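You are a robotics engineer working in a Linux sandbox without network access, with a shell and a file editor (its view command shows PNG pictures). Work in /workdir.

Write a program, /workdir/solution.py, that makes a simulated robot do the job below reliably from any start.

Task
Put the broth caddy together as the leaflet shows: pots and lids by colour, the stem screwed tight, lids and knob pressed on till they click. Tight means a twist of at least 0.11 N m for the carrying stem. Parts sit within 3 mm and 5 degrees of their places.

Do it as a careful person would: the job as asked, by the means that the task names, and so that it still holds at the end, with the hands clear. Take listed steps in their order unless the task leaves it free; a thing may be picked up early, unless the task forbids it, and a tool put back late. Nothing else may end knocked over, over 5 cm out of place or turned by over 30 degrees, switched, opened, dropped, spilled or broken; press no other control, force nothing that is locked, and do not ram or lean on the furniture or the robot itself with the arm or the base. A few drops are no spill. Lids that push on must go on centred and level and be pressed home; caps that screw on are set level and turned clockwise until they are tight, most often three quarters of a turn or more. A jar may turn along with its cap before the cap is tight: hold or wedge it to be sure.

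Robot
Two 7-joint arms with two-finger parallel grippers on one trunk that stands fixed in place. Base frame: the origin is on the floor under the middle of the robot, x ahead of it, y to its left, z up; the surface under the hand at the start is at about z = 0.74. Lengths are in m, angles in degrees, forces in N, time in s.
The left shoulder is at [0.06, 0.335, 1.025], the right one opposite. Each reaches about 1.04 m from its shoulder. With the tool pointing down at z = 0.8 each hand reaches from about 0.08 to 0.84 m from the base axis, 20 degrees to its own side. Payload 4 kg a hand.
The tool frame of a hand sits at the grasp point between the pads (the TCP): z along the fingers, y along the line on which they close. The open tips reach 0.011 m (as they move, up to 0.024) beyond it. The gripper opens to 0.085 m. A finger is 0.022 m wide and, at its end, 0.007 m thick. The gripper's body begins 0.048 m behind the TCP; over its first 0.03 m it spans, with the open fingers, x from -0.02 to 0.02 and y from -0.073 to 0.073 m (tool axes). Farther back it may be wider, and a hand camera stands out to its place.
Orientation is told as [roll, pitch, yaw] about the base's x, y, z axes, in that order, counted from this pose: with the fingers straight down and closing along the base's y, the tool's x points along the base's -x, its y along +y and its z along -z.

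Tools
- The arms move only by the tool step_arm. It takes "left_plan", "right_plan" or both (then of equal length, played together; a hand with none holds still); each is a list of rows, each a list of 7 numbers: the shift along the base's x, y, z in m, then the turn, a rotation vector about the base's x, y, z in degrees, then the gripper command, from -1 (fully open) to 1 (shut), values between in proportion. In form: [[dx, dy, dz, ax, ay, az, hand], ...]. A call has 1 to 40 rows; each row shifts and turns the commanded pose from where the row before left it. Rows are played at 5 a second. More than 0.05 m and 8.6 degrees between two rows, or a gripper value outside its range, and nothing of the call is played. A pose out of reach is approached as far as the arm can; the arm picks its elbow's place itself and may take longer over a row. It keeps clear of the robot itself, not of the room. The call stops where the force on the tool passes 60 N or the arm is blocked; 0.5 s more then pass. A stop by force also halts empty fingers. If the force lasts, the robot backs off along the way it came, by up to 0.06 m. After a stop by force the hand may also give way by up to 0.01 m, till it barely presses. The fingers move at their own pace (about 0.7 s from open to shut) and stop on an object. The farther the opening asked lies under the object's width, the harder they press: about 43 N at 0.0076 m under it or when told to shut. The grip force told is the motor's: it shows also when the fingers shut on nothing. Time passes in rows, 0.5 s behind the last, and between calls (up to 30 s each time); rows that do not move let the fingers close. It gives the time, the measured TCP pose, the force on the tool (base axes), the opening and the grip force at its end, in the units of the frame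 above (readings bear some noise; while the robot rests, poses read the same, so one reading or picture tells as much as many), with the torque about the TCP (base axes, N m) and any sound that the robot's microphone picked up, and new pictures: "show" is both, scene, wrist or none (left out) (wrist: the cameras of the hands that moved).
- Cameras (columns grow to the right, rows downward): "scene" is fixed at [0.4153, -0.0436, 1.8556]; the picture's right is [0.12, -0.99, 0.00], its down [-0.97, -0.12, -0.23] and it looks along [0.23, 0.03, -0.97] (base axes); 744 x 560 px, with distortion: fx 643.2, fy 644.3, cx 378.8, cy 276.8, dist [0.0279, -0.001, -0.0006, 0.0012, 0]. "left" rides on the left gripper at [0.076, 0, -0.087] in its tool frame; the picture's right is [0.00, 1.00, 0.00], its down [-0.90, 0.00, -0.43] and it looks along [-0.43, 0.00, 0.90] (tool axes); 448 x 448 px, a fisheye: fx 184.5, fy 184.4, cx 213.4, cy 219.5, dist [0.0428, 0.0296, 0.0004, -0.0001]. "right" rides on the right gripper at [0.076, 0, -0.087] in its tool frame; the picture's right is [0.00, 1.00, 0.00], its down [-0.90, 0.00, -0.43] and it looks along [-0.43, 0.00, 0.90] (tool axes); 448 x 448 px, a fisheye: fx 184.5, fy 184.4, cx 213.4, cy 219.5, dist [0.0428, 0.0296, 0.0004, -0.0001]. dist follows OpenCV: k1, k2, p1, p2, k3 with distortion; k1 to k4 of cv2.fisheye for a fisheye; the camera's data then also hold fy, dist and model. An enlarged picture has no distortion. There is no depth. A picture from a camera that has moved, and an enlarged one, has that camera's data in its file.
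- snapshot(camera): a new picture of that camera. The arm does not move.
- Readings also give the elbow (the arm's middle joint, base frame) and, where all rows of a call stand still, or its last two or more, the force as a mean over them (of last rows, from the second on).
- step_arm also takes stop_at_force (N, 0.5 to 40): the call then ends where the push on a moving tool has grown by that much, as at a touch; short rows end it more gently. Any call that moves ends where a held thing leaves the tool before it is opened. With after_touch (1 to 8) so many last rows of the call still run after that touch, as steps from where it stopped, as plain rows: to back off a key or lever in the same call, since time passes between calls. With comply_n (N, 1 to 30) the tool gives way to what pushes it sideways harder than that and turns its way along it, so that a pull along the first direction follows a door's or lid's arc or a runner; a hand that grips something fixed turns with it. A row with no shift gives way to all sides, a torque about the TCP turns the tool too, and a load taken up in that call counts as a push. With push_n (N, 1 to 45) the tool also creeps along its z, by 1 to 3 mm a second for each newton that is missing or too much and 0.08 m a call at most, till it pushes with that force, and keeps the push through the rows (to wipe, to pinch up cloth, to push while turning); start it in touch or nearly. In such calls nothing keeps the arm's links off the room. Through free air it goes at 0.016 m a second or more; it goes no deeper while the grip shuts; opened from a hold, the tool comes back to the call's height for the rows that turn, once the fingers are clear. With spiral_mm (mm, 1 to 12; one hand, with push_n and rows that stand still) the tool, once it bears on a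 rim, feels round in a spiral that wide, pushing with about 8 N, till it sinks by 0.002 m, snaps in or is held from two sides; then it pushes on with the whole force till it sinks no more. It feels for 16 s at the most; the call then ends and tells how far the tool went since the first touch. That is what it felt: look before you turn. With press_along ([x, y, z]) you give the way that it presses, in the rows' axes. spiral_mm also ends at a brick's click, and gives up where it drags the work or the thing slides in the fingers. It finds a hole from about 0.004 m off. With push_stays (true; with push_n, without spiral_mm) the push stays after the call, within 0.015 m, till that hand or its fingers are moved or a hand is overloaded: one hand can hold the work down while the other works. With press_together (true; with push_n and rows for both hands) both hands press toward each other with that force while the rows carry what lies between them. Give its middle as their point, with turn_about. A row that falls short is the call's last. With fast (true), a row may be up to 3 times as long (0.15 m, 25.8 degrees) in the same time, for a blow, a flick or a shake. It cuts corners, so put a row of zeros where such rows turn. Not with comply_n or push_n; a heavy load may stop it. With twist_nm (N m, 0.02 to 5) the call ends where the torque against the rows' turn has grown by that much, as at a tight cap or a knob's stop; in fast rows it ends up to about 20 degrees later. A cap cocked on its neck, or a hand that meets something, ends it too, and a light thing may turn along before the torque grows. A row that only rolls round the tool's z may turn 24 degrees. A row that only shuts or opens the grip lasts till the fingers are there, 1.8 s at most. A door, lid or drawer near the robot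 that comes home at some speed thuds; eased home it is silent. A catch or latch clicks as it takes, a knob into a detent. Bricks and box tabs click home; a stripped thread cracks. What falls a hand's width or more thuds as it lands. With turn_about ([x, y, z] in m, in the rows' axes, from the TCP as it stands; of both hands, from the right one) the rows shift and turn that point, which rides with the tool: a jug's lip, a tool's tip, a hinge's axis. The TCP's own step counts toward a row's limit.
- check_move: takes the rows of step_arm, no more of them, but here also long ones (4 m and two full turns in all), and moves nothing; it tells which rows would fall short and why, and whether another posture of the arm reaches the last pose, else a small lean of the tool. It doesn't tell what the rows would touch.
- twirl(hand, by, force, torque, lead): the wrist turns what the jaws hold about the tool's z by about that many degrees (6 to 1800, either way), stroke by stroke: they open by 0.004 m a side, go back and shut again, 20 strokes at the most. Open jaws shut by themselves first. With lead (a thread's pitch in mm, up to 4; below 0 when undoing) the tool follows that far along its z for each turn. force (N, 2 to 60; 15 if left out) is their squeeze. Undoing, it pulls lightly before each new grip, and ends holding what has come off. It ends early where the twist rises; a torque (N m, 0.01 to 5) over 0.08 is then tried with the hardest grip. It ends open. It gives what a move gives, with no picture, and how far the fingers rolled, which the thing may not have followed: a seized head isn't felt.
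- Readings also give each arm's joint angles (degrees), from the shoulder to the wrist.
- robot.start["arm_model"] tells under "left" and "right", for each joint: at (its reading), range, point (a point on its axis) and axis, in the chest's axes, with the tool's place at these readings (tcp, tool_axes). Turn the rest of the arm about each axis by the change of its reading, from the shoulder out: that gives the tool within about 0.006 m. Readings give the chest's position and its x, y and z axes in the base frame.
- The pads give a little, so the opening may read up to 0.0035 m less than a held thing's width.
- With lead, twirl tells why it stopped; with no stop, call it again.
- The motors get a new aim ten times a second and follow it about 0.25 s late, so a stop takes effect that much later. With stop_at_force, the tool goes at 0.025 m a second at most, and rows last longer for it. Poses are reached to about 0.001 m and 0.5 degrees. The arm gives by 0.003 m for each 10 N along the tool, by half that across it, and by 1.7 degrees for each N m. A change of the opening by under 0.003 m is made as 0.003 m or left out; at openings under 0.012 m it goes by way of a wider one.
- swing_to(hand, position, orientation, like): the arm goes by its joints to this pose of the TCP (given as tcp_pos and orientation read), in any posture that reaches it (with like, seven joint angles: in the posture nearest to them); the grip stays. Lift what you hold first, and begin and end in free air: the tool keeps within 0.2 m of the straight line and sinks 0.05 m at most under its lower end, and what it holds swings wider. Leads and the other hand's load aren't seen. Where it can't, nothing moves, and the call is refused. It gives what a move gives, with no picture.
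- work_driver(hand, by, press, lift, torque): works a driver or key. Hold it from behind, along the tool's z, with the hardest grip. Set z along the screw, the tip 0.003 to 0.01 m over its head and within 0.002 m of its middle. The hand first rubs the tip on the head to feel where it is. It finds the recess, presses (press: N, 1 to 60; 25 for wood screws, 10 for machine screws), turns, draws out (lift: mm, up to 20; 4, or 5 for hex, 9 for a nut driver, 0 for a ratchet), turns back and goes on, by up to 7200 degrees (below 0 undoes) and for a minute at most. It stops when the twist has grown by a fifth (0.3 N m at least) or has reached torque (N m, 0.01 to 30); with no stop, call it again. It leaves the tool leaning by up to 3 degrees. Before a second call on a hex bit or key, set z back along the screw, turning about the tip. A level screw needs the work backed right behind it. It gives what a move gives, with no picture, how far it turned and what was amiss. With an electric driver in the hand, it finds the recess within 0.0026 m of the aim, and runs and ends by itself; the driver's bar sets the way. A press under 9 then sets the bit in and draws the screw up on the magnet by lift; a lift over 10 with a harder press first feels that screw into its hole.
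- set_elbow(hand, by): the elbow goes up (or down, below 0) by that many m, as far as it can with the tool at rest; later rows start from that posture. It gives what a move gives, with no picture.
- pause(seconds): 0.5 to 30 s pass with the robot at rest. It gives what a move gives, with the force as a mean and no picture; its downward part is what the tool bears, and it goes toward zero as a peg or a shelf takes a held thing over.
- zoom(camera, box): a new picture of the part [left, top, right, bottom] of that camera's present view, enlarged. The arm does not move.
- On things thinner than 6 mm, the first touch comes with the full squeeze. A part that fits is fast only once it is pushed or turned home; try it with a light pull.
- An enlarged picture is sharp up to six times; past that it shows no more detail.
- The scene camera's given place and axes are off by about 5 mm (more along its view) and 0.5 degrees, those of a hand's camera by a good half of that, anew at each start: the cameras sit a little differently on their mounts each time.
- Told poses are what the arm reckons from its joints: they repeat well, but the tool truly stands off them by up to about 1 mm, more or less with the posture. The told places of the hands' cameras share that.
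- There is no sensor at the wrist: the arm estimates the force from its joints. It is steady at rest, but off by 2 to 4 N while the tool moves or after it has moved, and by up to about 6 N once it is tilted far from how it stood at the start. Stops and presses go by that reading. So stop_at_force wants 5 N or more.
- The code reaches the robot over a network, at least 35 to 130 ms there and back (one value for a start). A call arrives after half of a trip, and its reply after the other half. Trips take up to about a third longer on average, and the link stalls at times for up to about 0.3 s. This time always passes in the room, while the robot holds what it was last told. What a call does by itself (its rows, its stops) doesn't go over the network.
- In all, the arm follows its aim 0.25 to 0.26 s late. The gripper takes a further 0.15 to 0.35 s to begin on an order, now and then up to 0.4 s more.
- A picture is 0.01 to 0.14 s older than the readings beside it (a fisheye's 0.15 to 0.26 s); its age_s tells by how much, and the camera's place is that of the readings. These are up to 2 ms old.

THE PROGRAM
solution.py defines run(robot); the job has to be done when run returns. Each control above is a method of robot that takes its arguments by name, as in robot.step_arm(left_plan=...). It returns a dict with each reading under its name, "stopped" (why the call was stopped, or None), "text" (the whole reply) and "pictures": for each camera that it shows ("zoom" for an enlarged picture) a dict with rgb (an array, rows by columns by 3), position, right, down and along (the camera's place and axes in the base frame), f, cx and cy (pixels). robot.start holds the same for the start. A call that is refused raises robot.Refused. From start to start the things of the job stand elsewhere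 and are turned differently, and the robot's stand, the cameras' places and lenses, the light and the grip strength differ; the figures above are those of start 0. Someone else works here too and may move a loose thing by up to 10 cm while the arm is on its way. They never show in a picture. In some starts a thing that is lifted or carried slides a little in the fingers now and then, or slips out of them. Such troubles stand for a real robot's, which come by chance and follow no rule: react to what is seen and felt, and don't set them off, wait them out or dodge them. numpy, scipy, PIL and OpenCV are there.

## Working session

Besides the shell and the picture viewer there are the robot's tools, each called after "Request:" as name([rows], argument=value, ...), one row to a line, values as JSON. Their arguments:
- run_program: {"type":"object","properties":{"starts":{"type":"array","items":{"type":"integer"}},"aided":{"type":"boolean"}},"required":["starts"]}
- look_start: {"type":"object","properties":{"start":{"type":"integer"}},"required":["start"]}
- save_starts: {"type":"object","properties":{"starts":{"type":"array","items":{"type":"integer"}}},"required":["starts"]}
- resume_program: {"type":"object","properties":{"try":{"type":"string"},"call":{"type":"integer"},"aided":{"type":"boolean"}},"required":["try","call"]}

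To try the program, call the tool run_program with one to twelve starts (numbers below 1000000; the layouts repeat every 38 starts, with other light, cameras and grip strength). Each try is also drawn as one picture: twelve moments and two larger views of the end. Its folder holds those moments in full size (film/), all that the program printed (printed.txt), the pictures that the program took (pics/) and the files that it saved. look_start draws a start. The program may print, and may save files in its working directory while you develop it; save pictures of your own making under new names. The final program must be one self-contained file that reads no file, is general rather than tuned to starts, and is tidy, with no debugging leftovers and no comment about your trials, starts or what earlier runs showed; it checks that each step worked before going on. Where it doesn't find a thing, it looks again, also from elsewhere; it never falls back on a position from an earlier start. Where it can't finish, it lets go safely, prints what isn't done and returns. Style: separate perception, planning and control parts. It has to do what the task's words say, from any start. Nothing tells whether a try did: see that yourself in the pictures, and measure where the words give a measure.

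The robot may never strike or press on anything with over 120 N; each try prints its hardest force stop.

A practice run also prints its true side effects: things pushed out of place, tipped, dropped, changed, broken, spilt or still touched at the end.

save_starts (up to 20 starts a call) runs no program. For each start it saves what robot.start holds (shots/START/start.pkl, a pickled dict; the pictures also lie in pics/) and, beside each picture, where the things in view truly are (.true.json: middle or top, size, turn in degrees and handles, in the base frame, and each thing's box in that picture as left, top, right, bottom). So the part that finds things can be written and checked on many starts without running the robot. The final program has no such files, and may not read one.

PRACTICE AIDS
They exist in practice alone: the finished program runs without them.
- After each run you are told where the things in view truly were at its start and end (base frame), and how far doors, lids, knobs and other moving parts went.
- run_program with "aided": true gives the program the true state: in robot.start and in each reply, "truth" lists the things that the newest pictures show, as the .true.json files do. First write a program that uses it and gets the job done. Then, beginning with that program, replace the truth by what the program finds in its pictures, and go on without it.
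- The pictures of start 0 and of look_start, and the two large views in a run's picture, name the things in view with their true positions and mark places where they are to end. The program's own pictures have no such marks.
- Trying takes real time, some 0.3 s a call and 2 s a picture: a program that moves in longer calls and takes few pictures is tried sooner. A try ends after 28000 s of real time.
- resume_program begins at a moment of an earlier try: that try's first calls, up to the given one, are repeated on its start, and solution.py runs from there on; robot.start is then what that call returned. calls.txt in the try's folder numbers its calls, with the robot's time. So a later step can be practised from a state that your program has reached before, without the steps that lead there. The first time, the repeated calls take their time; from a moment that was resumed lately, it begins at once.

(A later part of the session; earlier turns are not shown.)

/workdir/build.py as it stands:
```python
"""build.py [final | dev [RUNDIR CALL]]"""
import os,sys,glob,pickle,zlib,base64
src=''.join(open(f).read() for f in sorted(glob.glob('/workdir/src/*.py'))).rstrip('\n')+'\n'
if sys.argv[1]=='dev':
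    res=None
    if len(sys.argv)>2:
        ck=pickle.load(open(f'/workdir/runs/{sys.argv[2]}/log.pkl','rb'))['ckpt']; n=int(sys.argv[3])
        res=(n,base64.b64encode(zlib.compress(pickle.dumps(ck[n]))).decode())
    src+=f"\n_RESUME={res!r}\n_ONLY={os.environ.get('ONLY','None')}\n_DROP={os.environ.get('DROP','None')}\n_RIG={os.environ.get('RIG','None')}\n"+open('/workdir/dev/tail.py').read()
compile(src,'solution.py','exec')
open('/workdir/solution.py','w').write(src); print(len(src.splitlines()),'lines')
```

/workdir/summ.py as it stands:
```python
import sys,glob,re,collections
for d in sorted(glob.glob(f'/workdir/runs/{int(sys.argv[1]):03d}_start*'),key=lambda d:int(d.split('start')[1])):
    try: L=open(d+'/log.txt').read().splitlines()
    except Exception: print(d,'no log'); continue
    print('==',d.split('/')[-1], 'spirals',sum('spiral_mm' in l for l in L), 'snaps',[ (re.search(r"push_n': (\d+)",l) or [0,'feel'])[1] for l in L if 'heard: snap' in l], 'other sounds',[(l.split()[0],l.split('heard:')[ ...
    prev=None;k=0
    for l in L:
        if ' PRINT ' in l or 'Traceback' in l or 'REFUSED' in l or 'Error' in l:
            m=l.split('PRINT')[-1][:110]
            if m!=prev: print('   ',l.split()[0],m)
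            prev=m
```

Request:
run_program(starts=[105,112,113,124,125,126,127,128,129,130,131,132], aided=true)

```text
start 105: the program ran to its end; ended at 643 s after 344 calls; force stops 0; side effects: none; picture: runs/022_start105/film.png
truly, at the start (base frame, m): broth caddy middle [0.641, -0.116, 0.759], turned -87.0 degrees; red broth pot middle [0.66, 0.102, 0.777], turned -90.0 degrees; yellow broth pot middle [0.566, 0.255, 0.777], turned 10.0 degrees; green broth pot middle [0.754, 0.285, 0.777], turned 30.0 degrees; blue broth pot middle [0.699, 0.189, 0.777], turned 31.0 degrees; white broth pot middle [0.585, 0.065, 0.777], turned 115.0 degrees; carrying stem middle [0.734, 0.071, 0.76], turned -10.0 degrees; carrying knob middle [0.784, -0.434, 0.76], turned -25.0 degrees; red pot lid middle [0.588, -0.418, 0.76], turned -112.0 degrees; yellow pot lid middle [0.764, -0.298, 0.76], turned -60.0 degrees; green pot lid middle [0.66, -0.322, 0.76], turned -90.0 degrees; blue pot lid middle [0.701, -0.409, 0.76], turned 35.0 degrees; white pot lid middle [0.57, -0.322, 0.76], turned -90.0 degrees; pot board middle [0.68, 0.162, 0.744], turned -90.0 degrees; lid board middle [0.68, -0.382, 0.744], turned -90.0 degrees
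truly, at the end (base frame, m): broth caddy middle [0.648, -0.118, 0.759], turned -88.0 degrees; red broth pot middle [0.595, -0.16, 0.773], turned -98.0 degrees; yellow broth pot middle [0.671, -0.181, 0.773], turned 23.0 degrees; green broth pot middle [0.714, -0.115, 0.773], turned 81.0 degrees; blue broth pot middle [0.666, -0.054, 0.773], turned 2.0 degrees; white broth pot middle [0.593, -0.081, 0.773], turned 136.0 degrees; carrying stem middle [0.648, -0.118, 0.811], turned -137.0 degrees; carrying knob middle [0.648, -0.118, 0.858], turned -3.0 degrees; red pot lid middle [0.595, -0.16, 0.808], turned -139.0 degrees; yellow pot lid middle [0.671, -0.181, 0.808], turned -27.0 degrees; green pot lid middle [0.714, -0.115, 0.808], turned -98.0 degrees; blue pot lid middle [0.666, -0.054, 0.808], turned 58.0 degrees; white pot lid middle [0.593, -0.081, 0.808], turned -116.0 degrees; broth cube pack middle [0.56, 0.61, 0.749], turned -6.0 degrees; lid board middle [0.68, -0.382, 0.744], turned -90.0 degrees; brown mailer right inner wall middle [0.408, 0.666, 0.741], turned to 0.0 degrees (shut 90.0, open 0.0)
truly, parts that move: brown mailer right inner wall turns from 90 (shut) to 0 (open) degrees: 0 at the start, 0 to 0 on the way, 0 at the end; brown mailer right wall top turns from 90 (shut) to 0 (open) degrees: 0 at the start, 0 to 0 on the way, 0 at the end
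The caddy is put together.

start 112: the program ran to its end; ended at 639 s after 340 calls; force stops 0; side effects: none; picture: runs/022_start112/film.png
truly, at the start (base frame, m): broth caddy middle [0.59, -0.06, 0.759], turned -90.0 degrees; red broth pot middle [0.611, 0.113, 0.777], turned 173.0 degrees; yellow broth pot middle [0.502, 0.302, 0.777], turned 50.0 degrees; green broth pot middle [0.715, 0.246, 0.777], turned -145.0 degrees; blue broth pot middle [0.589, 0.298, 0.777], turned 88.0 degrees; white broth pot middle [0.456, 0.086, 0.774], turned 97.0 degrees; carrying stem middle [0.679, 0.126, 0.76], turned -117.0 degrees; carrying knob middle [0.715, -0.365, 0.76], turned -60.0 degrees; red pot lid middle [0.478, -0.412, 0.76], turned 135.0 degrees; yellow pot lid middle [0.692, -0.212, 0.76], turned -124.0 degrees; green pot lid middle [0.61, -0.272, 0.76], turned -90.0 degrees; blue pot lid middle [0.603, -0.453, 0.76], turned -174.0 degrees; white pot lid middle [0.536, -0.23, 0.76], turned -9.0 degrees; pot board middle [0.63, 0.212, 0.744], turned -90.0 degrees; lid board middle [0.63, -0.332, 0.744], turned -90.0 degrees
truly, at the end (base frame, m): broth caddy middle [0.593, -0.06, 0.759], turned -91.0 degrees; red broth pot middle [0.538, -0.099, 0.773], turned -23.0 degrees; yellow broth pot middle [0.613, -0.124, 0.773], turned 120.0 degrees; green broth pot middle [0.66, -0.061, 0.773], turned -170.0 degrees; blue broth pot middle [0.614, 0.004, 0.773], turned 115.0 degrees; white broth pot middle [0.539, -0.02, 0.773], turned 171.0 degrees; carrying stem middle [0.593, -0.06, 0.811], turned -136.0 degrees; carrying knob middle [0.593, -0.06, 0.858], turned -62.0 degrees; red pot lid middle [0.538, -0.099, 0.808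], turned 165.0 degrees; yellow pot lid middle [0.613, -0.124, 0.808], turned -100.0 degrees; green pot lid middle [0.66, -0.061, 0.808], turned -96.0 degrees; blue pot lid middle [0.614, 0.004, 0.808], turned -141.0 degrees; white pot lid middle [0.539, -0.02, 0.808], turned -90.0 degrees; lid board middle [0.63, -0.332, 0.744], turned -90.0 degrees; pot board middle [0.63, 0.212, 0.744], turned -90.0 degrees
The caddy is put together.

start 113: the program ran to its end; ended at 636 s after 328 calls; force stops 0; side effects: none; picture: runs/022_start113/film.png
truly, at the start (base frame, m): broth caddy middle [0.677, -0.109, 0.759], turned -89.0 degrees; red broth pot middle [0.719, 0.064, 0.777], turned 74.0 degrees; yellow broth pot middle [0.559, 0.235, 0.777], turned 37.0 degrees; green broth pot middle [0.745, 0.285, 0.777], turned -30.0 degrees; blue broth pot middle [0.649, 0.177, 0.777], turned -38.0 degrees; white broth pot middle [0.553, 0.149, 0.777], turned -152.0 degrees; carrying stem middle [0.802, 0.076, 0.761], turned 117.0 degrees; carrying knob middle [0.743, -0.477, 0.76], turned 10.0 degrees; red pot lid middle [0.586, -0.417, 0.76], turned 26.0 degrees; yellow pot lid middle [0.782, -0.265, 0.76], turned -44.0 degrees; green pot lid middle [0.667, -0.282, 0.76], turned 56.0 degrees; blue pot lid middle [0.679, -0.405, 0.76], turned 47.0 degrees; white pot lid middle [0.535, -0.273, 0.76], turned 23.0 degrees; lid board middle [0.68, -0.382, 0.744], turned -90.0 degrees; pot board middle [0.68, 0.162, 0.744], turned -90.0 degrees
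truly, at the end (base frame, m): broth caddy middle [0.68, -0.11, 0.759], turned -93.0 degrees; red broth pot middle [0.623, -0.147, 0.773], turned -178.0 degrees; yellow broth pot middle [0.696, -0.175, 0.773], turned 25.0 degrees; green broth pot middle [0.746, -0.114, 0.773], turned -92.0 degrees; blue broth pot middle [0.704, -0.048, 0.773], turned 110.0 degrees; white broth pot middle [0.627, -0.068, 0.773], turned -134.0 degrees; carrying stem middle [0.68, -0.11, 0.811], turned 95.0 degrees; carrying knob middle [0.68, -0.11, 0.858], turned 9.0 degrees; red pot lid middle [0.623, -0.147, 0.808], turned -12.0 degrees; yellow pot lid middle [0.696, -0.175, 0.808], turned 43.0 degrees; green pot lid middle [0.746, -0.114, 0.808], turned 10.0 degrees; blue pot lid middle [0.704, -0.048, 0.808], turned 73.0 degrees; white pot lid middle [0.627, -0.068, 0.808], turned -58.0 degrees; lid board middle [0.68, -0.382, 0.744], turned -90.0 degrees; pot board middle [0.68, 0.162, 0.744], turned -90.0 degrees
truly, parts that move: brown mailer right inner wall turns from 90 (shut) to 0 (open) degrees: 0 at the start, 0 to 0 on the way, 0 at the end; brown mailer right outer wall turns from 90 (shut) to 0 (open) degrees: -0 at the start, -0 to -0 on the way, -0 at the end
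The caddy is put together.

start 124: the program ran to its end; ended at 619 s after 327 calls; force stops 0; side effects: none; picture: runs/022_start124/film.png
truly, at the start (base frame, m): broth caddy middle [0.717, -0.055, 0.759], turned 89.0 degrees; red broth pot middle [0.66, 0.152, 0.777], turned -90.0 degrees; yellow broth pot middle [0.545, 0.232, 0.777], turned 162.0 degrees; green broth pot middle [0.758, 0.187, 0.777], turned -136.0 degrees; blue broth pot middle [0.667, 0.234, 0.777], turned -115.0 degrees; white broth pot middle [0.507, 0.119, 0.774], turned -64.0 degrees; carrying stem middle [0.723, 0.098, 0.76], turned 170.0 degrees; carrying knob middle [0.821, -0.428, 0.76], turned 149.0 degrees; red pot lid middle [0.581, -0.333, 0.76], turned -119.0 degrees; yellow pot lid middle [0.77, -0.229, 0.76], turned 178.0 degrees; green pot lid middle [0.66, -0.272, 0.76], turned -90.0 degrees; blue pot lid middle [0.645, -0.462, 0.76], turned -38.0 degrees; white pot lid middle [0.561, -0.233, 0.76], turned 163.0 degrees; pot board middle [0.68, 0.212, 0.744], turned -90.0 degrees; lid board middle [0.68, -0.332, 0.744], turned -90.0 degrees
truly, at the end (base frame, m): broth caddy middle [0.711, -0.05, 0.759], turned 86.0 degrees; red broth pot middle [0.767, -0.015, 0.773], turned -116.0 degrees; yellow broth pot middle [0.694, 0.015, 0.773], turned 86.0 degrees; green broth pot middle [0.643, -0.046, 0.773], turned -177.0 degrees; blue broth pot middle [0.686, -0.113, 0.773], turned -21.0 degrees; white broth pot middle [0.762, -0.093, 0.773], turned -72.0 degrees; carrying stem middle [0.711, -0.05, 0.811], turned -45.0 degrees; carrying knob middle [0.711, -0.05, 0.858], turned 171.0 degrees; red pot lid middle [0.767, -0.015, 0.808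], turned -178.0 degrees; yellow pot lid middle [0.694, 0.015, 0.808], turned 142.0 degrees; green pot lid middle [0.643, -0.046, 0.808], turned -83.0 degrees; blue pot lid middle [0.686, -0.113, 0.808], turned -11.0 degrees; white pot lid middle [0.762, -0.093, 0.808], turned 60.0 degrees; broth cube pack middle [0.56, 0.66, 0.749], turned -6.0 degrees; lid board middle [0.68, -0.332, 0.744], turned -90.0 degrees; brown mailer right inner wall middle [0.407, 0.716, 0.741], turned to 0.0 degrees (shut 90.0, open 0.0)
truly, parts that move: brown mailer right inner wall turns from 90 (shut) to 0 (open) degrees: 0 at the start, 0 to 0 on the way, 0 at the end
The caddy is put together.

start 125: the program ran to its end; ended at 825 s after 399 calls; force stops 0; side effects: none; picture: runs/022_start125/film.png
truly, at the start (base frame, m): broth caddy middle [0.647, 0.001, 0.759], turned -2.0 degrees; red broth pot middle [0.677, 0.147, 0.777], turned 90.0 degrees; yellow broth pot middle [0.54, 0.312, 0.777], turned -7.0 degrees; green broth pot middle [0.768, 0.258, 0.777], turned 16.0 degrees; blue broth pot middle [0.615, 0.336, 0.777], turned -1.0 degrees; white broth pot middle [0.543, 0.162, 0.777], turned -36.0 degrees; carrying stem middle [0.703, 0.208, 0.76], turned 164.0 degrees; carrying knob middle [0.727, -0.41, 0.76], turned -27.0 degrees; red pot lid middle [0.555, -0.377, 0.76], turned 43.0 degrees; yellow pot lid middle [0.811, -0.202, 0.76], turned -98.0 degrees; green pot lid middle [0.676, -0.162, 0.76], turned -154.0 degrees; blue pot lid middle [0.645, -0.359, 0.76], turned 1.0 degrees; white pot lid middle [0.539, -0.258, 0.76], turned -172.0 degrees; lid board middle [0.68, -0.282, 0.744], turned -90.0 degrees; pot board middle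 [0.68, 0.262, 0.744], turned -90.0 degrees
truly, at the end (base frame, m): broth caddy middle [0.653, 0.006, 0.759], turned -2.0 degrees; red broth pot middle [0.69, -0.05, 0.773], turned 15.0 degrees; yellow broth pot middle [0.717, 0.025, 0.773], turned 87.0 degrees; green broth pot middle [0.656, 0.073, 0.773], turned -32.0 degrees; blue broth pot middle [0.589, 0.028, 0.773], turned 55.0 degrees; white broth pot middle [0.611, -0.047, 0.773], turned -88.0 degrees; carrying stem middle [0.653, 0.006, 0.811], turned 12.0 degrees; carrying knob middle [0.653, 0.006, 0.858], turned 122.0 degrees; red pot lid middle [0.69, -0.05, 0.808], turned -88.0 degrees; yellow pot lid middle [0.717, 0.025, 0.808], turned -122.0 degrees; green pot lid middle [0.656, 0.073, 0.808], turned -140.0 degrees; blue pot lid middle [0.589, 0.028, 0.808], turned -4.0 degrees; white pot lid middle [0.611, -0.047, 0.808], turned 139.0 degrees; lid board middle [0.68, -0.282, 0.744], turned -90.0 degrees; pot board middle [0.68, 0.262, 0.744], turned -90.0 degrees; broth cube pack middle [0.56, 0.71, 0.749], turned -6.0 degrees
truly, parts that move: brown mailer right inner wall turns from 90 (shut) to 0 (open) degrees: 0 at the start, 0 to 0 on the way, 0 at the end; brown mailer right wall top turns from 90 (shut) to 0 (open) degrees: 0 at the start, 0 to 0 on the way, 0 at the end
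The caddy is put together.

start 126: the program ran to its end; ended at 615 s after 332 calls; force stops 0; side effects: none; picture: runs/022_start126/film.png
truly, at the start (base frame, m): broth caddy middle [0.59, -0.06, 0.759], turned -90.0 degrees; red broth pot middle [0.636, 0.155, 0.777], turned -176.0 degrees; yellow broth pot middle [0.507, 0.36, 0.774], turned 157.0 degrees; green broth pot middle [0.725, 0.247, 0.777], turned 5.0 degrees; blue broth pot middle [0.616, 0.333, 0.777], turned -107.0 degrees; white broth pot middle [0.536, 0.185, 0.777], turned 99.0 degrees; carrying stem middle [0.706, 0.089, 0.76], turned 11.0 degrees; carrying knob middle [0.764, -0.328, 0.76], turned -86.0 degrees; red pot lid middle [0.544, -0.382, 0.76], turned -118.0 degrees; yellow pot lid middle [0.733, -0.251, 0.76], turned -55.0 degrees; green pot lid middle [0.61, -0.272, 0.76], turned -90.0 degrees; blue pot lid middle [0.648, -0.46, 0.76], turned -66.0 degrees; white pot lid middle [0.539, -0.225, 0.76], turned 106.0 degrees; pot board middle [0.63, 0.212, 0.744], turned -90.0 degrees; lid board middle [0.63, -0.332, 0.744], turned -90.0 degrees
truly, at the end (base frame, m): broth caddy middle [0.59, -0.062, 0.759], turned -92.0 degrees; red broth pot middle [0.534, -0.099, 0.773], turned -17.0 degrees; yellow broth pot middle [0.608, -0.125, 0.773], turned -122.0 degrees; green broth pot middle [0.658, -0.064, 0.773], turned -28.0 degrees; blue broth pot middle [0.614, 0.001, 0.773], turned -10.0 degrees; white broth pot middle [0.537, -0.02, 0.773], turned 118.0 degrees; carrying stem middle [0.59, -0.062, 0.811], turned -154.0 degrees; carrying knob middle [0.59, -0.062, 0.858], turned -88.0 degrees; red pot lid middle [0.534, -0.099, 0.808],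 turned -137.0 degrees; yellow pot lid middle [0.608, -0.125, 0.808], turned -22.0 degrees; green pot lid middle [0.658, -0.064, 0.808], turned -102.0 degrees; blue pot lid middle [0.614, 0.001, 0.808], turned -39.0 degrees; white pot lid middle [0.537, -0.02, 0.808], turned 24.0 degrees; lid board middle [0.63, -0.332, 0.744], turned -90.0 degrees; broth cube pack middle [0.51, 0.66, 0.749], turned -6.0 degrees; pot board middle [0.63, 0.212, 0.744], turned -90.0 degrees
truly, parts that move: brown mailer right inner wall turns from 90 (shut) to 0 (open) degrees: 0 at the start, 0 to 0 on the way, 0 at the end
The caddy is put together.

start 127: the program ran to its end; ended at 644 s after 343 calls; force stops 0; side effects: none; picture: runs/022_start127/film.png
truly, at the start (base frame, m): broth caddy middle [0.611, 0.007, 0.759], turned -179.0 degrees; red broth pot middle [0.66, 0.202, 0.777], turned -90.0 degrees; yellow broth pot middle [0.592, 0.409, 0.775], turned -147.0 degrees; green broth pot middle [0.786, 0.273, 0.777], turned -23.0 degrees; blue broth pot middle [0.671, 0.284, 0.777], turned -176.0 degrees; white broth pot middle [0.556, 0.227, 0.777], turned 160.0 degrees; carrying stem middle [0.735, 0.071, 0.753], turned 51.0 degrees; carrying knob middle [0.783, -0.351, 0.76], turned -91.0 degrees; red pot lid middle [0.57, -0.342, 0.76], turned -90.0 degrees; yellow pot lid middle [0.774, -0.163, 0.76], turned 89.0 degrees; green pot lid middle [0.66, -0.222, 0.76], turned -90.0 degrees; blue pot lid middle [0.66, -0.37, 0.76], turned -21.0 degrees; white pot lid middle [0.573, -0.257, 0.76], turned 164.0 degrees; pot board middle [0.68, 0.262, 0.744], turned -90.0 degrees; lid board middle [0.68, -0.282, 0.744], turned -90.0 degrees
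truly, at the end (base frame, m): broth caddy middle [0.61, 0.015, 0.759], turned -175.0 degrees; red broth pot middle [0.565, 0.065, 0.773], turned -121.0 degrees; yellow broth pot middle [0.548, -0.011, 0.773], turned -85.0 degrees; green broth pot middle [0.617, -0.051, 0.773], turned -97.0 degrees; blue broth pot middle [0.676, 0.0, 0.773], turned -130.0 degrees; white broth pot middle [0.644, 0.072, 0.773], turned 170.0 degrees; carrying stem middle [0.61, 0.015, 0.811], turned -144.0 degrees; carrying knob middle [0.61, 0.015, 0.858], turned -91.0 degrees; red pot lid middle [0.565, 0.065, 0.808], turned -66.0 degrees; yellow pot lid middle [0.548, -0.011, 0.808], turned 114.0 degrees; green pot lid middle [0.617, -0.051, 0.808], turned -71.0 degrees; blue pot lid middle [0.676, 0.0, 0.808], turned -49.0 degrees; white pot lid middle [0.644, 0.072, 0.808], turned 129.0 degrees; lid board middle [0.68, -0.282, 0.744], turned -90.0 degrees; pot board middle [0.68, 0.262, 0.744], turned -90.0 degrees; green sauce pot middle [0.51, -0.8, 0.764], turned -90.0 degrees
The caddy is put together.

start 128: the program ran to its end; ended at 619 s after 314 calls; force stops 0; side effects: none; picture: runs/022_start128/film.png
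truly, at the start (base frame, m): broth caddy middle [0.59, -0.074, 0.759], turned -89.0 degrees; red broth pot middle [0.61, 0.152, 0.777], turned -90.0 degrees; yellow broth pot middle [0.447, 0.222, 0.773], turned -123.0 degrees; green broth pot middle [0.703, 0.325, 0.777], turned -9.0 degrees; blue broth pot middle [0.61, 0.272, 0.777], turned -90.0 degrees; white broth pot middle [0.508, 0.09, 0.777], turned -24.0 degrees; carrying stem middle [0.68, 0.098, 0.76], turned 172.0 degrees; carrying knob middle [0.763, -0.457, 0.76], turned -41.0 degrees; red pot lid middle [0.499, -0.446, 0.76], turned 170.0 degrees; yellow pot lid middle [0.723, -0.232, 0.76], turned 8.0 degrees; green pot lid middle [0.61, -0.272, 0.76], turned -90.0 degrees; blue pot lid middle [0.611, -0.352, 0.76], turned 0.0 degrees; white pot lid middle [0.479, -0.316, 0.76], turned -125.0 degrees; lid board middle [0.63, -0.332, 0.744], turned -90.0 degrees; pot board middle [0.63, 0.212, 0.744], turned -90.0 degrees; broth caddy leaflet middle [0.9, -0.06, 0.873], turned -90.0 degrees
truly, at the end (base frame, m): broth caddy middle [0.59, -0.075, 0.759], turned -90.0 degrees; red broth pot middle [0.537, -0.114, 0.773], turned -142.0 degrees; yellow broth pot middle [0.61, -0.139, 0.773], turned -133.0 degrees; green broth pot middle [0.657, -0.075, 0.773], turned -39.0 degrees; blue broth pot middle [0.611, -0.012, 0.773], turned 10.0 degrees; white broth pot middle [0.536, -0.036, 0.773], turned -3.0 degrees; carrying stem middle [0.59, -0.075, 0.811], turned -20.0 degrees; carrying knob middle [0.59, -0.075, 0.858], turned -42.0 degrees; red pot lid middle [0.537, -0.114, 0.808], turned -133.0 degrees; yellow pot lid middle [0.61, -0.139, 0.808], turned 43.0 degrees; green pot lid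 middle [0.657, -0.075, 0.808], turned -105.0 degrees; blue pot lid middle [0.611, -0.012, 0.808], turned -25.0 degrees; white pot lid middle [0.536, -0.036, 0.808], turned -102.0 degrees; lid board middle [0.63, -0.332, 0.744], turned -90.0 degrees; broth cube pack middle [0.51, 0.66, 0.749], turned -6.0 degrees; pot board middle [0.63, 0.212, 0.744], turned -90.0 degrees
truly, parts that move: brown mailer right inner wall turns from 90 (shut) to 0 (open) degrees: 0 at the start, 0 to 0 on the way, 0 at the end
The caddy is put together.

start 129: the program ran to its end; ended at 657 s after 346 calls; force stops 0; side effects: none; picture: runs/022_start129/film.png
truly, at the start (base frame, m): broth caddy middle [0.655, -0.066, 0.759], turned -94.0 degrees; red broth pot middle [0.648, 0.158, 0.777], turned 154.0 degrees; yellow broth pot middle [0.448, 0.296, 0.775], turned 54.0 degrees; green broth pot middle [0.695, 0.252, 0.777], turned 4.0 degrees; blue broth pot middle [0.614, 0.32, 0.777], turned 126.0 degrees; white broth pot middle [0.517, 0.119, 0.777], turned -98.0 degrees; carrying stem middle [0.728, 0.169, 0.761], turned 73.0 degrees; carrying knob middle [0.723, -0.357, 0.76], turned -42.0 degrees; red pot lid middle [0.585, -0.372, 0.76], turned -94.0 degrees; yellow pot lid middle [0.721, -0.278, 0.76], turned 120.0 degrees; green pot lid middle [0.61, -0.272, 0.76], turned -90.0 degrees; blue pot lid middle [0.656, -0.464, 0.76], turned -78.0 degrees; white pot lid middle [0.538, -0.282, 0.76], turned 174.0 degrees; pot board middle [0.617, 0.229, 0.744], turned -92.0 degrees; lid board middle [0.63, -0.332, 0.744], turned -90.0 degrees
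truly, at the end (base frame, m): broth caddy middle [0.657, -0.067, 0.759], turned -95.0 degrees; red broth pot middle [0.599, -0.102, 0.773], turned -90.0 degrees; yellow broth pot middle [0.671, -0.132, 0.773], turned 16.0 degrees; green broth pot middle [0.723, -0.073, 0.773], turned -45.0 degrees; blue broth pot middle [0.684, -0.005, 0.773], turned 162.0 degrees; white broth pot middle [0.607, -0.023, 0.773], turned -19.0 degrees; carrying stem middle [0.657, -0.067, 0.811], turned 155.0 degrees; carrying knob middle [0.657, -0.067, 0.858], turned -54.0 degrees; red pot lid middle [0.599, -0.102, 0.808], turned -117.0 degrees; yellow pot lid middle [0.671, -0.132, 0.808], turned 157.0 degrees; green pot lid middle [0.723, -0.073, 0.808], turned -151.0 degrees; blue pot lid middle [0.684, -0.005, 0.808], turned -41.0 degrees; white pot lid middle [0.607, -0.023, 0.808], turned 89.0 degrees; lid board middle [0.63, -0.332, 0.744], turned -90.0 degrees; broth cube pack middle [0.51, 0.66, 0.749], turned -6.0 degrees; pot board middle [0.617, 0.229, 0.744], turned -92.0 degrees
truly, parts that move: brown mailer right inner wall turns from 90 (shut) to 0 (open) degrees: 0 at the start, 0 to 0 on the way, 0 at the end
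The caddy is put together.

start 130: the program ran to its end; ended at 720 s after 354 calls; force stops 0; side effects: none; picture: runs/022_start130/film.png
truly, at the start (base frame, m): broth caddy middle [0.712, -0.01, 0.759], turned -7.0 degrees; red broth pot middle [0.662, 0.174, 0.777], turned -118.0 degrees; yellow broth pot middle [0.588, 0.395, 0.777], turned 165.0 degrees; green broth pot middle [0.768, 0.246, 0.777], turned 100.0 degrees; blue broth pot middle [0.647, 0.292, 0.777], turned 9.0 degrees; white broth pot middle [0.504, 0.18, 0.774], turned 3.0 degrees; carrying stem middle [0.742, 0.182, 0.76], turned -132.0 degrees; carrying knob middle [0.793, -0.372, 0.76], turned -161.0 degrees; red pot lid middle [0.538, -0.284, 0.76], turned -162.0 degrees; yellow pot lid middle [0.78, -0.229, 0.76], turned -86.0 degrees; green pot lid middle [0.66, -0.222, 0.76], turned -90.0 degrees; blue pot lid middle [0.698, -0.341, 0.76], turned -159.0 degrees; white pot lid middle [0.567, -0.185, 0.76], turned 128.0 degrees; pot board middle [0.68, 0.262, 0.744], turned -90.0 degrees; lid board middle [0.68, -0.282, 0.744], turned -90.0 degrees
truly, at the end (base frame, m): broth caddy middle [0.693, 0.0, 0.759], turned -2.0 degrees; red broth pot middle [0.73, -0.055, 0.773], turned 163.0 degrees; yellow broth pot middle [0.757, 0.018, 0.773], turned -120.0 degrees; green broth pot middle [0.695, 0.067, 0.773], turned 51.0 degrees; blue broth pot middle [0.63, 0.024, 0.773], turned 68.0 degrees; white broth pot middle [0.651, -0.053, 0.773], turned -88.0 degrees; carrying stem middle [0.693, 0.0, 0.811], turned -168.0 degrees; carrying knob middle [0.693, 0.0, 0.858], turned -175.0 degrees; red pot lid middle [0.73, -0.055, 0.808], turned -32.0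 degrees; yellow pot lid middle [0.757, 0.018, 0.808], turned -109.0 degrees; green pot lid middle [0.695, 0.067, 0.808], turned -74.0 degrees; blue pot lid middle [0.63, 0.024, 0.808], turned -173.0 degrees; white pot lid middle [0.651, -0.053, 0.808], turned 75.0 degrees; lid board middle [0.68, -0.282, 0.744], turned -90.0 degrees; pot board middle [0.68, 0.262, 0.744], turned -90.0 degrees; green sauce pot middle [0.51, -0.8, 0.764], turned -90.0 degrees
The caddy is put together.

start 131: the program ran to its end; ended at 680 s after 351 calls; force stops 0; side effects: none; picture: runs/022_start131/film.png
truly, at the start (base frame, m): broth caddy middle [0.561, -0.068, 0.759], turned -92.0 degrees; red broth pot middle [0.622, 0.106, 0.777], turned 11.0 degrees; yellow broth pot middle [0.488, 0.268, 0.777], turned -99.0 degrees; green broth pot middle [0.718, 0.297, 0.777], turned 135.0 degrees; blue broth pot middle [0.628, 0.232, 0.777], turned 148.0 degrees; white broth pot middle [0.473, 0.166, 0.777], turned 89.0 degrees; carrying stem middle [0.746, 0.083, 0.76], turned 62.0 degrees; carrying knob middle [0.764, -0.323, 0.76], turned -59.0 degrees; red pot lid middle [0.566, -0.477, 0.757], turned -63.0 degrees; yellow pot lid middle [0.685, -0.243, 0.76], turned -157.0 degrees; green pot lid middle [0.61, -0.272, 0.76], turned -90.0 degrees; blue pot lid middle [0.664, -0.408, 0.76], turned -98.0 degrees; white pot lid middle [0.498, -0.251, 0.76], turned -138.0 degrees; pot board middle [0.63, 0.212, 0.744], turned -90.0 degrees; lid board middle [0.63, -0.332, 0.744], turned -90.0 degrees
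truly, at the end (base frame, m): broth caddy middle [0.561, -0.07, 0.759], turned -93.0 degrees; red broth pot middle [0.505, -0.105, 0.773], turned -48.0 degrees; yellow broth pot middle [0.578, -0.134, 0.773], turned 9.0 degrees; green broth pot middle [0.627, -0.073, 0.773], turned 64.0 degrees; blue broth pot middle [0.585, -0.007, 0.773], turned -117.0 degrees; white broth pot middle [0.509, -0.028, 0.773], turned 102.0 degrees; carrying stem middle [0.561, -0.07, 0.811], turned -107.0 degrees; carrying knob middle [0.561, -0.07, 0.858], turned -61.0 degrees; red pot lid middle [0.505, -0.105, 0.808], turned -77.0 degrees; yellow pot lid middle [0.578, -0.134, 0.808], turned -142.0 degrees; green pot lid middle [0.627, -0.073, 0.808], turned -87.0 degrees; blue pot lid middle [0.585, -0.007, 0.808], turned -60.0 degrees; white pot lid middle [0.509, -0.028, 0.808], turned 142.0 degrees; lid board middle [0.63, -0.332, 0.744], turned -90.0 degrees; pot board middle [0.63, 0.212, 0.744], turned -90.0 degrees
truly, parts that move: brown mailer right back ear turns from 90 (shut) to 0 (open) degrees: 0 at the start, 0 to 0 on the way, 0 at the end
The caddy is put together.

start 132: the program ran to its end; ended at 636 s after 340 calls; force stops 0; side effects: none; picture: runs/022_start132/film.png
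truly, at the start (base frame, m): broth caddy middle [0.586, -0.073, 0.759], turned -91.0 degrees; red broth pot middle [0.61, 0.152, 0.777], turned -90.0 degrees; yellow broth pot middle [0.453, 0.316, 0.774], turned -117.0 degrees; green broth pot middle [0.724, 0.315, 0.777], turned -8.0 degrees; blue broth pot middle [0.594, 0.238, 0.777], turned 156.0 degrees; white broth pot middle [0.523, 0.09, 0.777], turned -105.0 degrees; carrying stem middle [0.696, 0.1, 0.76], turned 141.0 degrees; carrying knob middle [0.71, -0.353, 0.76], turned 163.0 degrees; red pot lid middle [0.488, -0.442, 0.76], turned -88.0 degrees; yellow pot lid middle [0.718, -0.272, 0.76], turned -34.0 degrees; green pot lid middle [0.612, -0.248, 0.76], turned -19.0 degrees; blue pot lid middle [0.57, -0.411, 0.76], turned 24.0 degrees; white pot lid middle [0.529, -0.241, 0.76], turned -140.0 degrees; pot board middle [0.63, 0.212, 0.744], turned -90.0 degrees; lid board middle [0.623, -0.342, 0.744], turned -92.0 degrees
truly, at the end (base frame, m): broth caddy middle [0.586, -0.074, 0.759], turned -93.0 degrees; red broth pot middle [0.53, -0.11, 0.773], turned 69.0 degrees; yellow broth pot middle [0.602, -0.138, 0.773], turned -41.0 degrees; green broth pot middle [0.652, -0.077, 0.773], turned -40.0 degrees; blue broth pot middle [0.609, -0.012, 0.773], turned -107.0 degrees; white broth pot middle [0.533, -0.031, 0.773], turned -88.0 degrees; carrying stem middle [0.586, -0.074, 0.811], turned -116.0 degrees; carrying knob middle [0.586, -0.074, 0.858], turned 131.0 degrees; red pot lid middle [0.53, -0.11, 0.808], turned -66.0 degrees; yellow pot lid middle [0.602, -0.138, 0.808], turned -22.0 degrees; green pot lid middle [0.652, -0.077, 0.808], turned -27.0 degrees; blue pot lid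 middle [0.609, -0.012, 0.808], turned 52.0 degrees; white pot lid middle [0.533, -0.031, 0.808], turned 136.0 degrees; lid board middle [0.623, -0.342, 0.744], turned -92.0 degrees; broth cube pack middle [0.51, 0.66, 0.749], turned -6.0 degrees; pot board middle [0.63, 0.212, 0.744], turned -90.0 degrees
truly, parts that move: brown mailer right inner wall turns from 90 (shut) to 0 (open) degrees: 0 at the start, 0 to 0 on the way, 0 at the end
The caddy is put together.
```

```bash
cd /workdir && python build.py final && awk 'length>100' solution.py | head && wc -l solution.py && python summ.py 22 | tail -60
```

```text
2106 lines
2106 solution.py
== 022_start105 spirals 0 snaps ['24', '24', '24', '24', '24', '24'] other sounds []
    344  The caddy is put together.
== 022_start112 spirals 0 snaps ['24', '24', '32', '24', '24', '24'] other sounds []
    340  The caddy is put together.
== 022_start113 spirals 0 snaps ['24', '24', '24', '24', '24', '24'] other sounds []
    328  The caddy is put together.
== 022_start124 spirals 0 snaps ['24', '24', '24', '24', '32', '24'] other sounds []
    327  The caddy is put together.
== 022_start125 spirals 0 snaps ['24', '24', '24', '24', '24', '24'] other sounds [('295', ' thud')]
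    295  red lid: it slipped out of the fingers
    307  red lid: the fingers did not close on it as planned
    308  red lid: it is no longer where it was
    343  knob: it slipped out of the fingers
    399  The caddy is put together.
== 022_start126 spirals 0 snaps ['24', '32', '24', '24', '32', '24'] other sounds []
    332  The caddy is put together.
== 022_start127 spirals 0 snaps ['24', '24', '24', '24', '24', '24'] other sounds []
    343  The caddy is put together.
== 022_start128 spirals 0 snaps ['24', '24', '24', '24', '24', '24'] other sounds []
    314  The caddy is put together.
== 022_start129 spirals 0 snaps ['24', '24', '24', '24', '24', '24'] other sounds []
    102  white pot: the fingers did not close on it as planned
    103  white pot: it is no longer where it was
    346  The caddy is put together.
== 022_start130 spirals 0 snaps ['24', '24', '24', '24', '24', '24'] other sounds []
    50  stem: it slipped out of the fingers
    354  The caddy is put together.
== 022_start131 spirals 0 snaps ['24', '32', '24', '24', '24', '24'] other sounds []
    184  red pot: the fingers did not close on it as planned
    185  red pot: it is no longer where it was
    351  The caddy is put together.
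== 022_start132 spirals 0 snaps ['24', '24', '24', '24', '24', '24'] other sounds []
    340  The caddy is put together.
```

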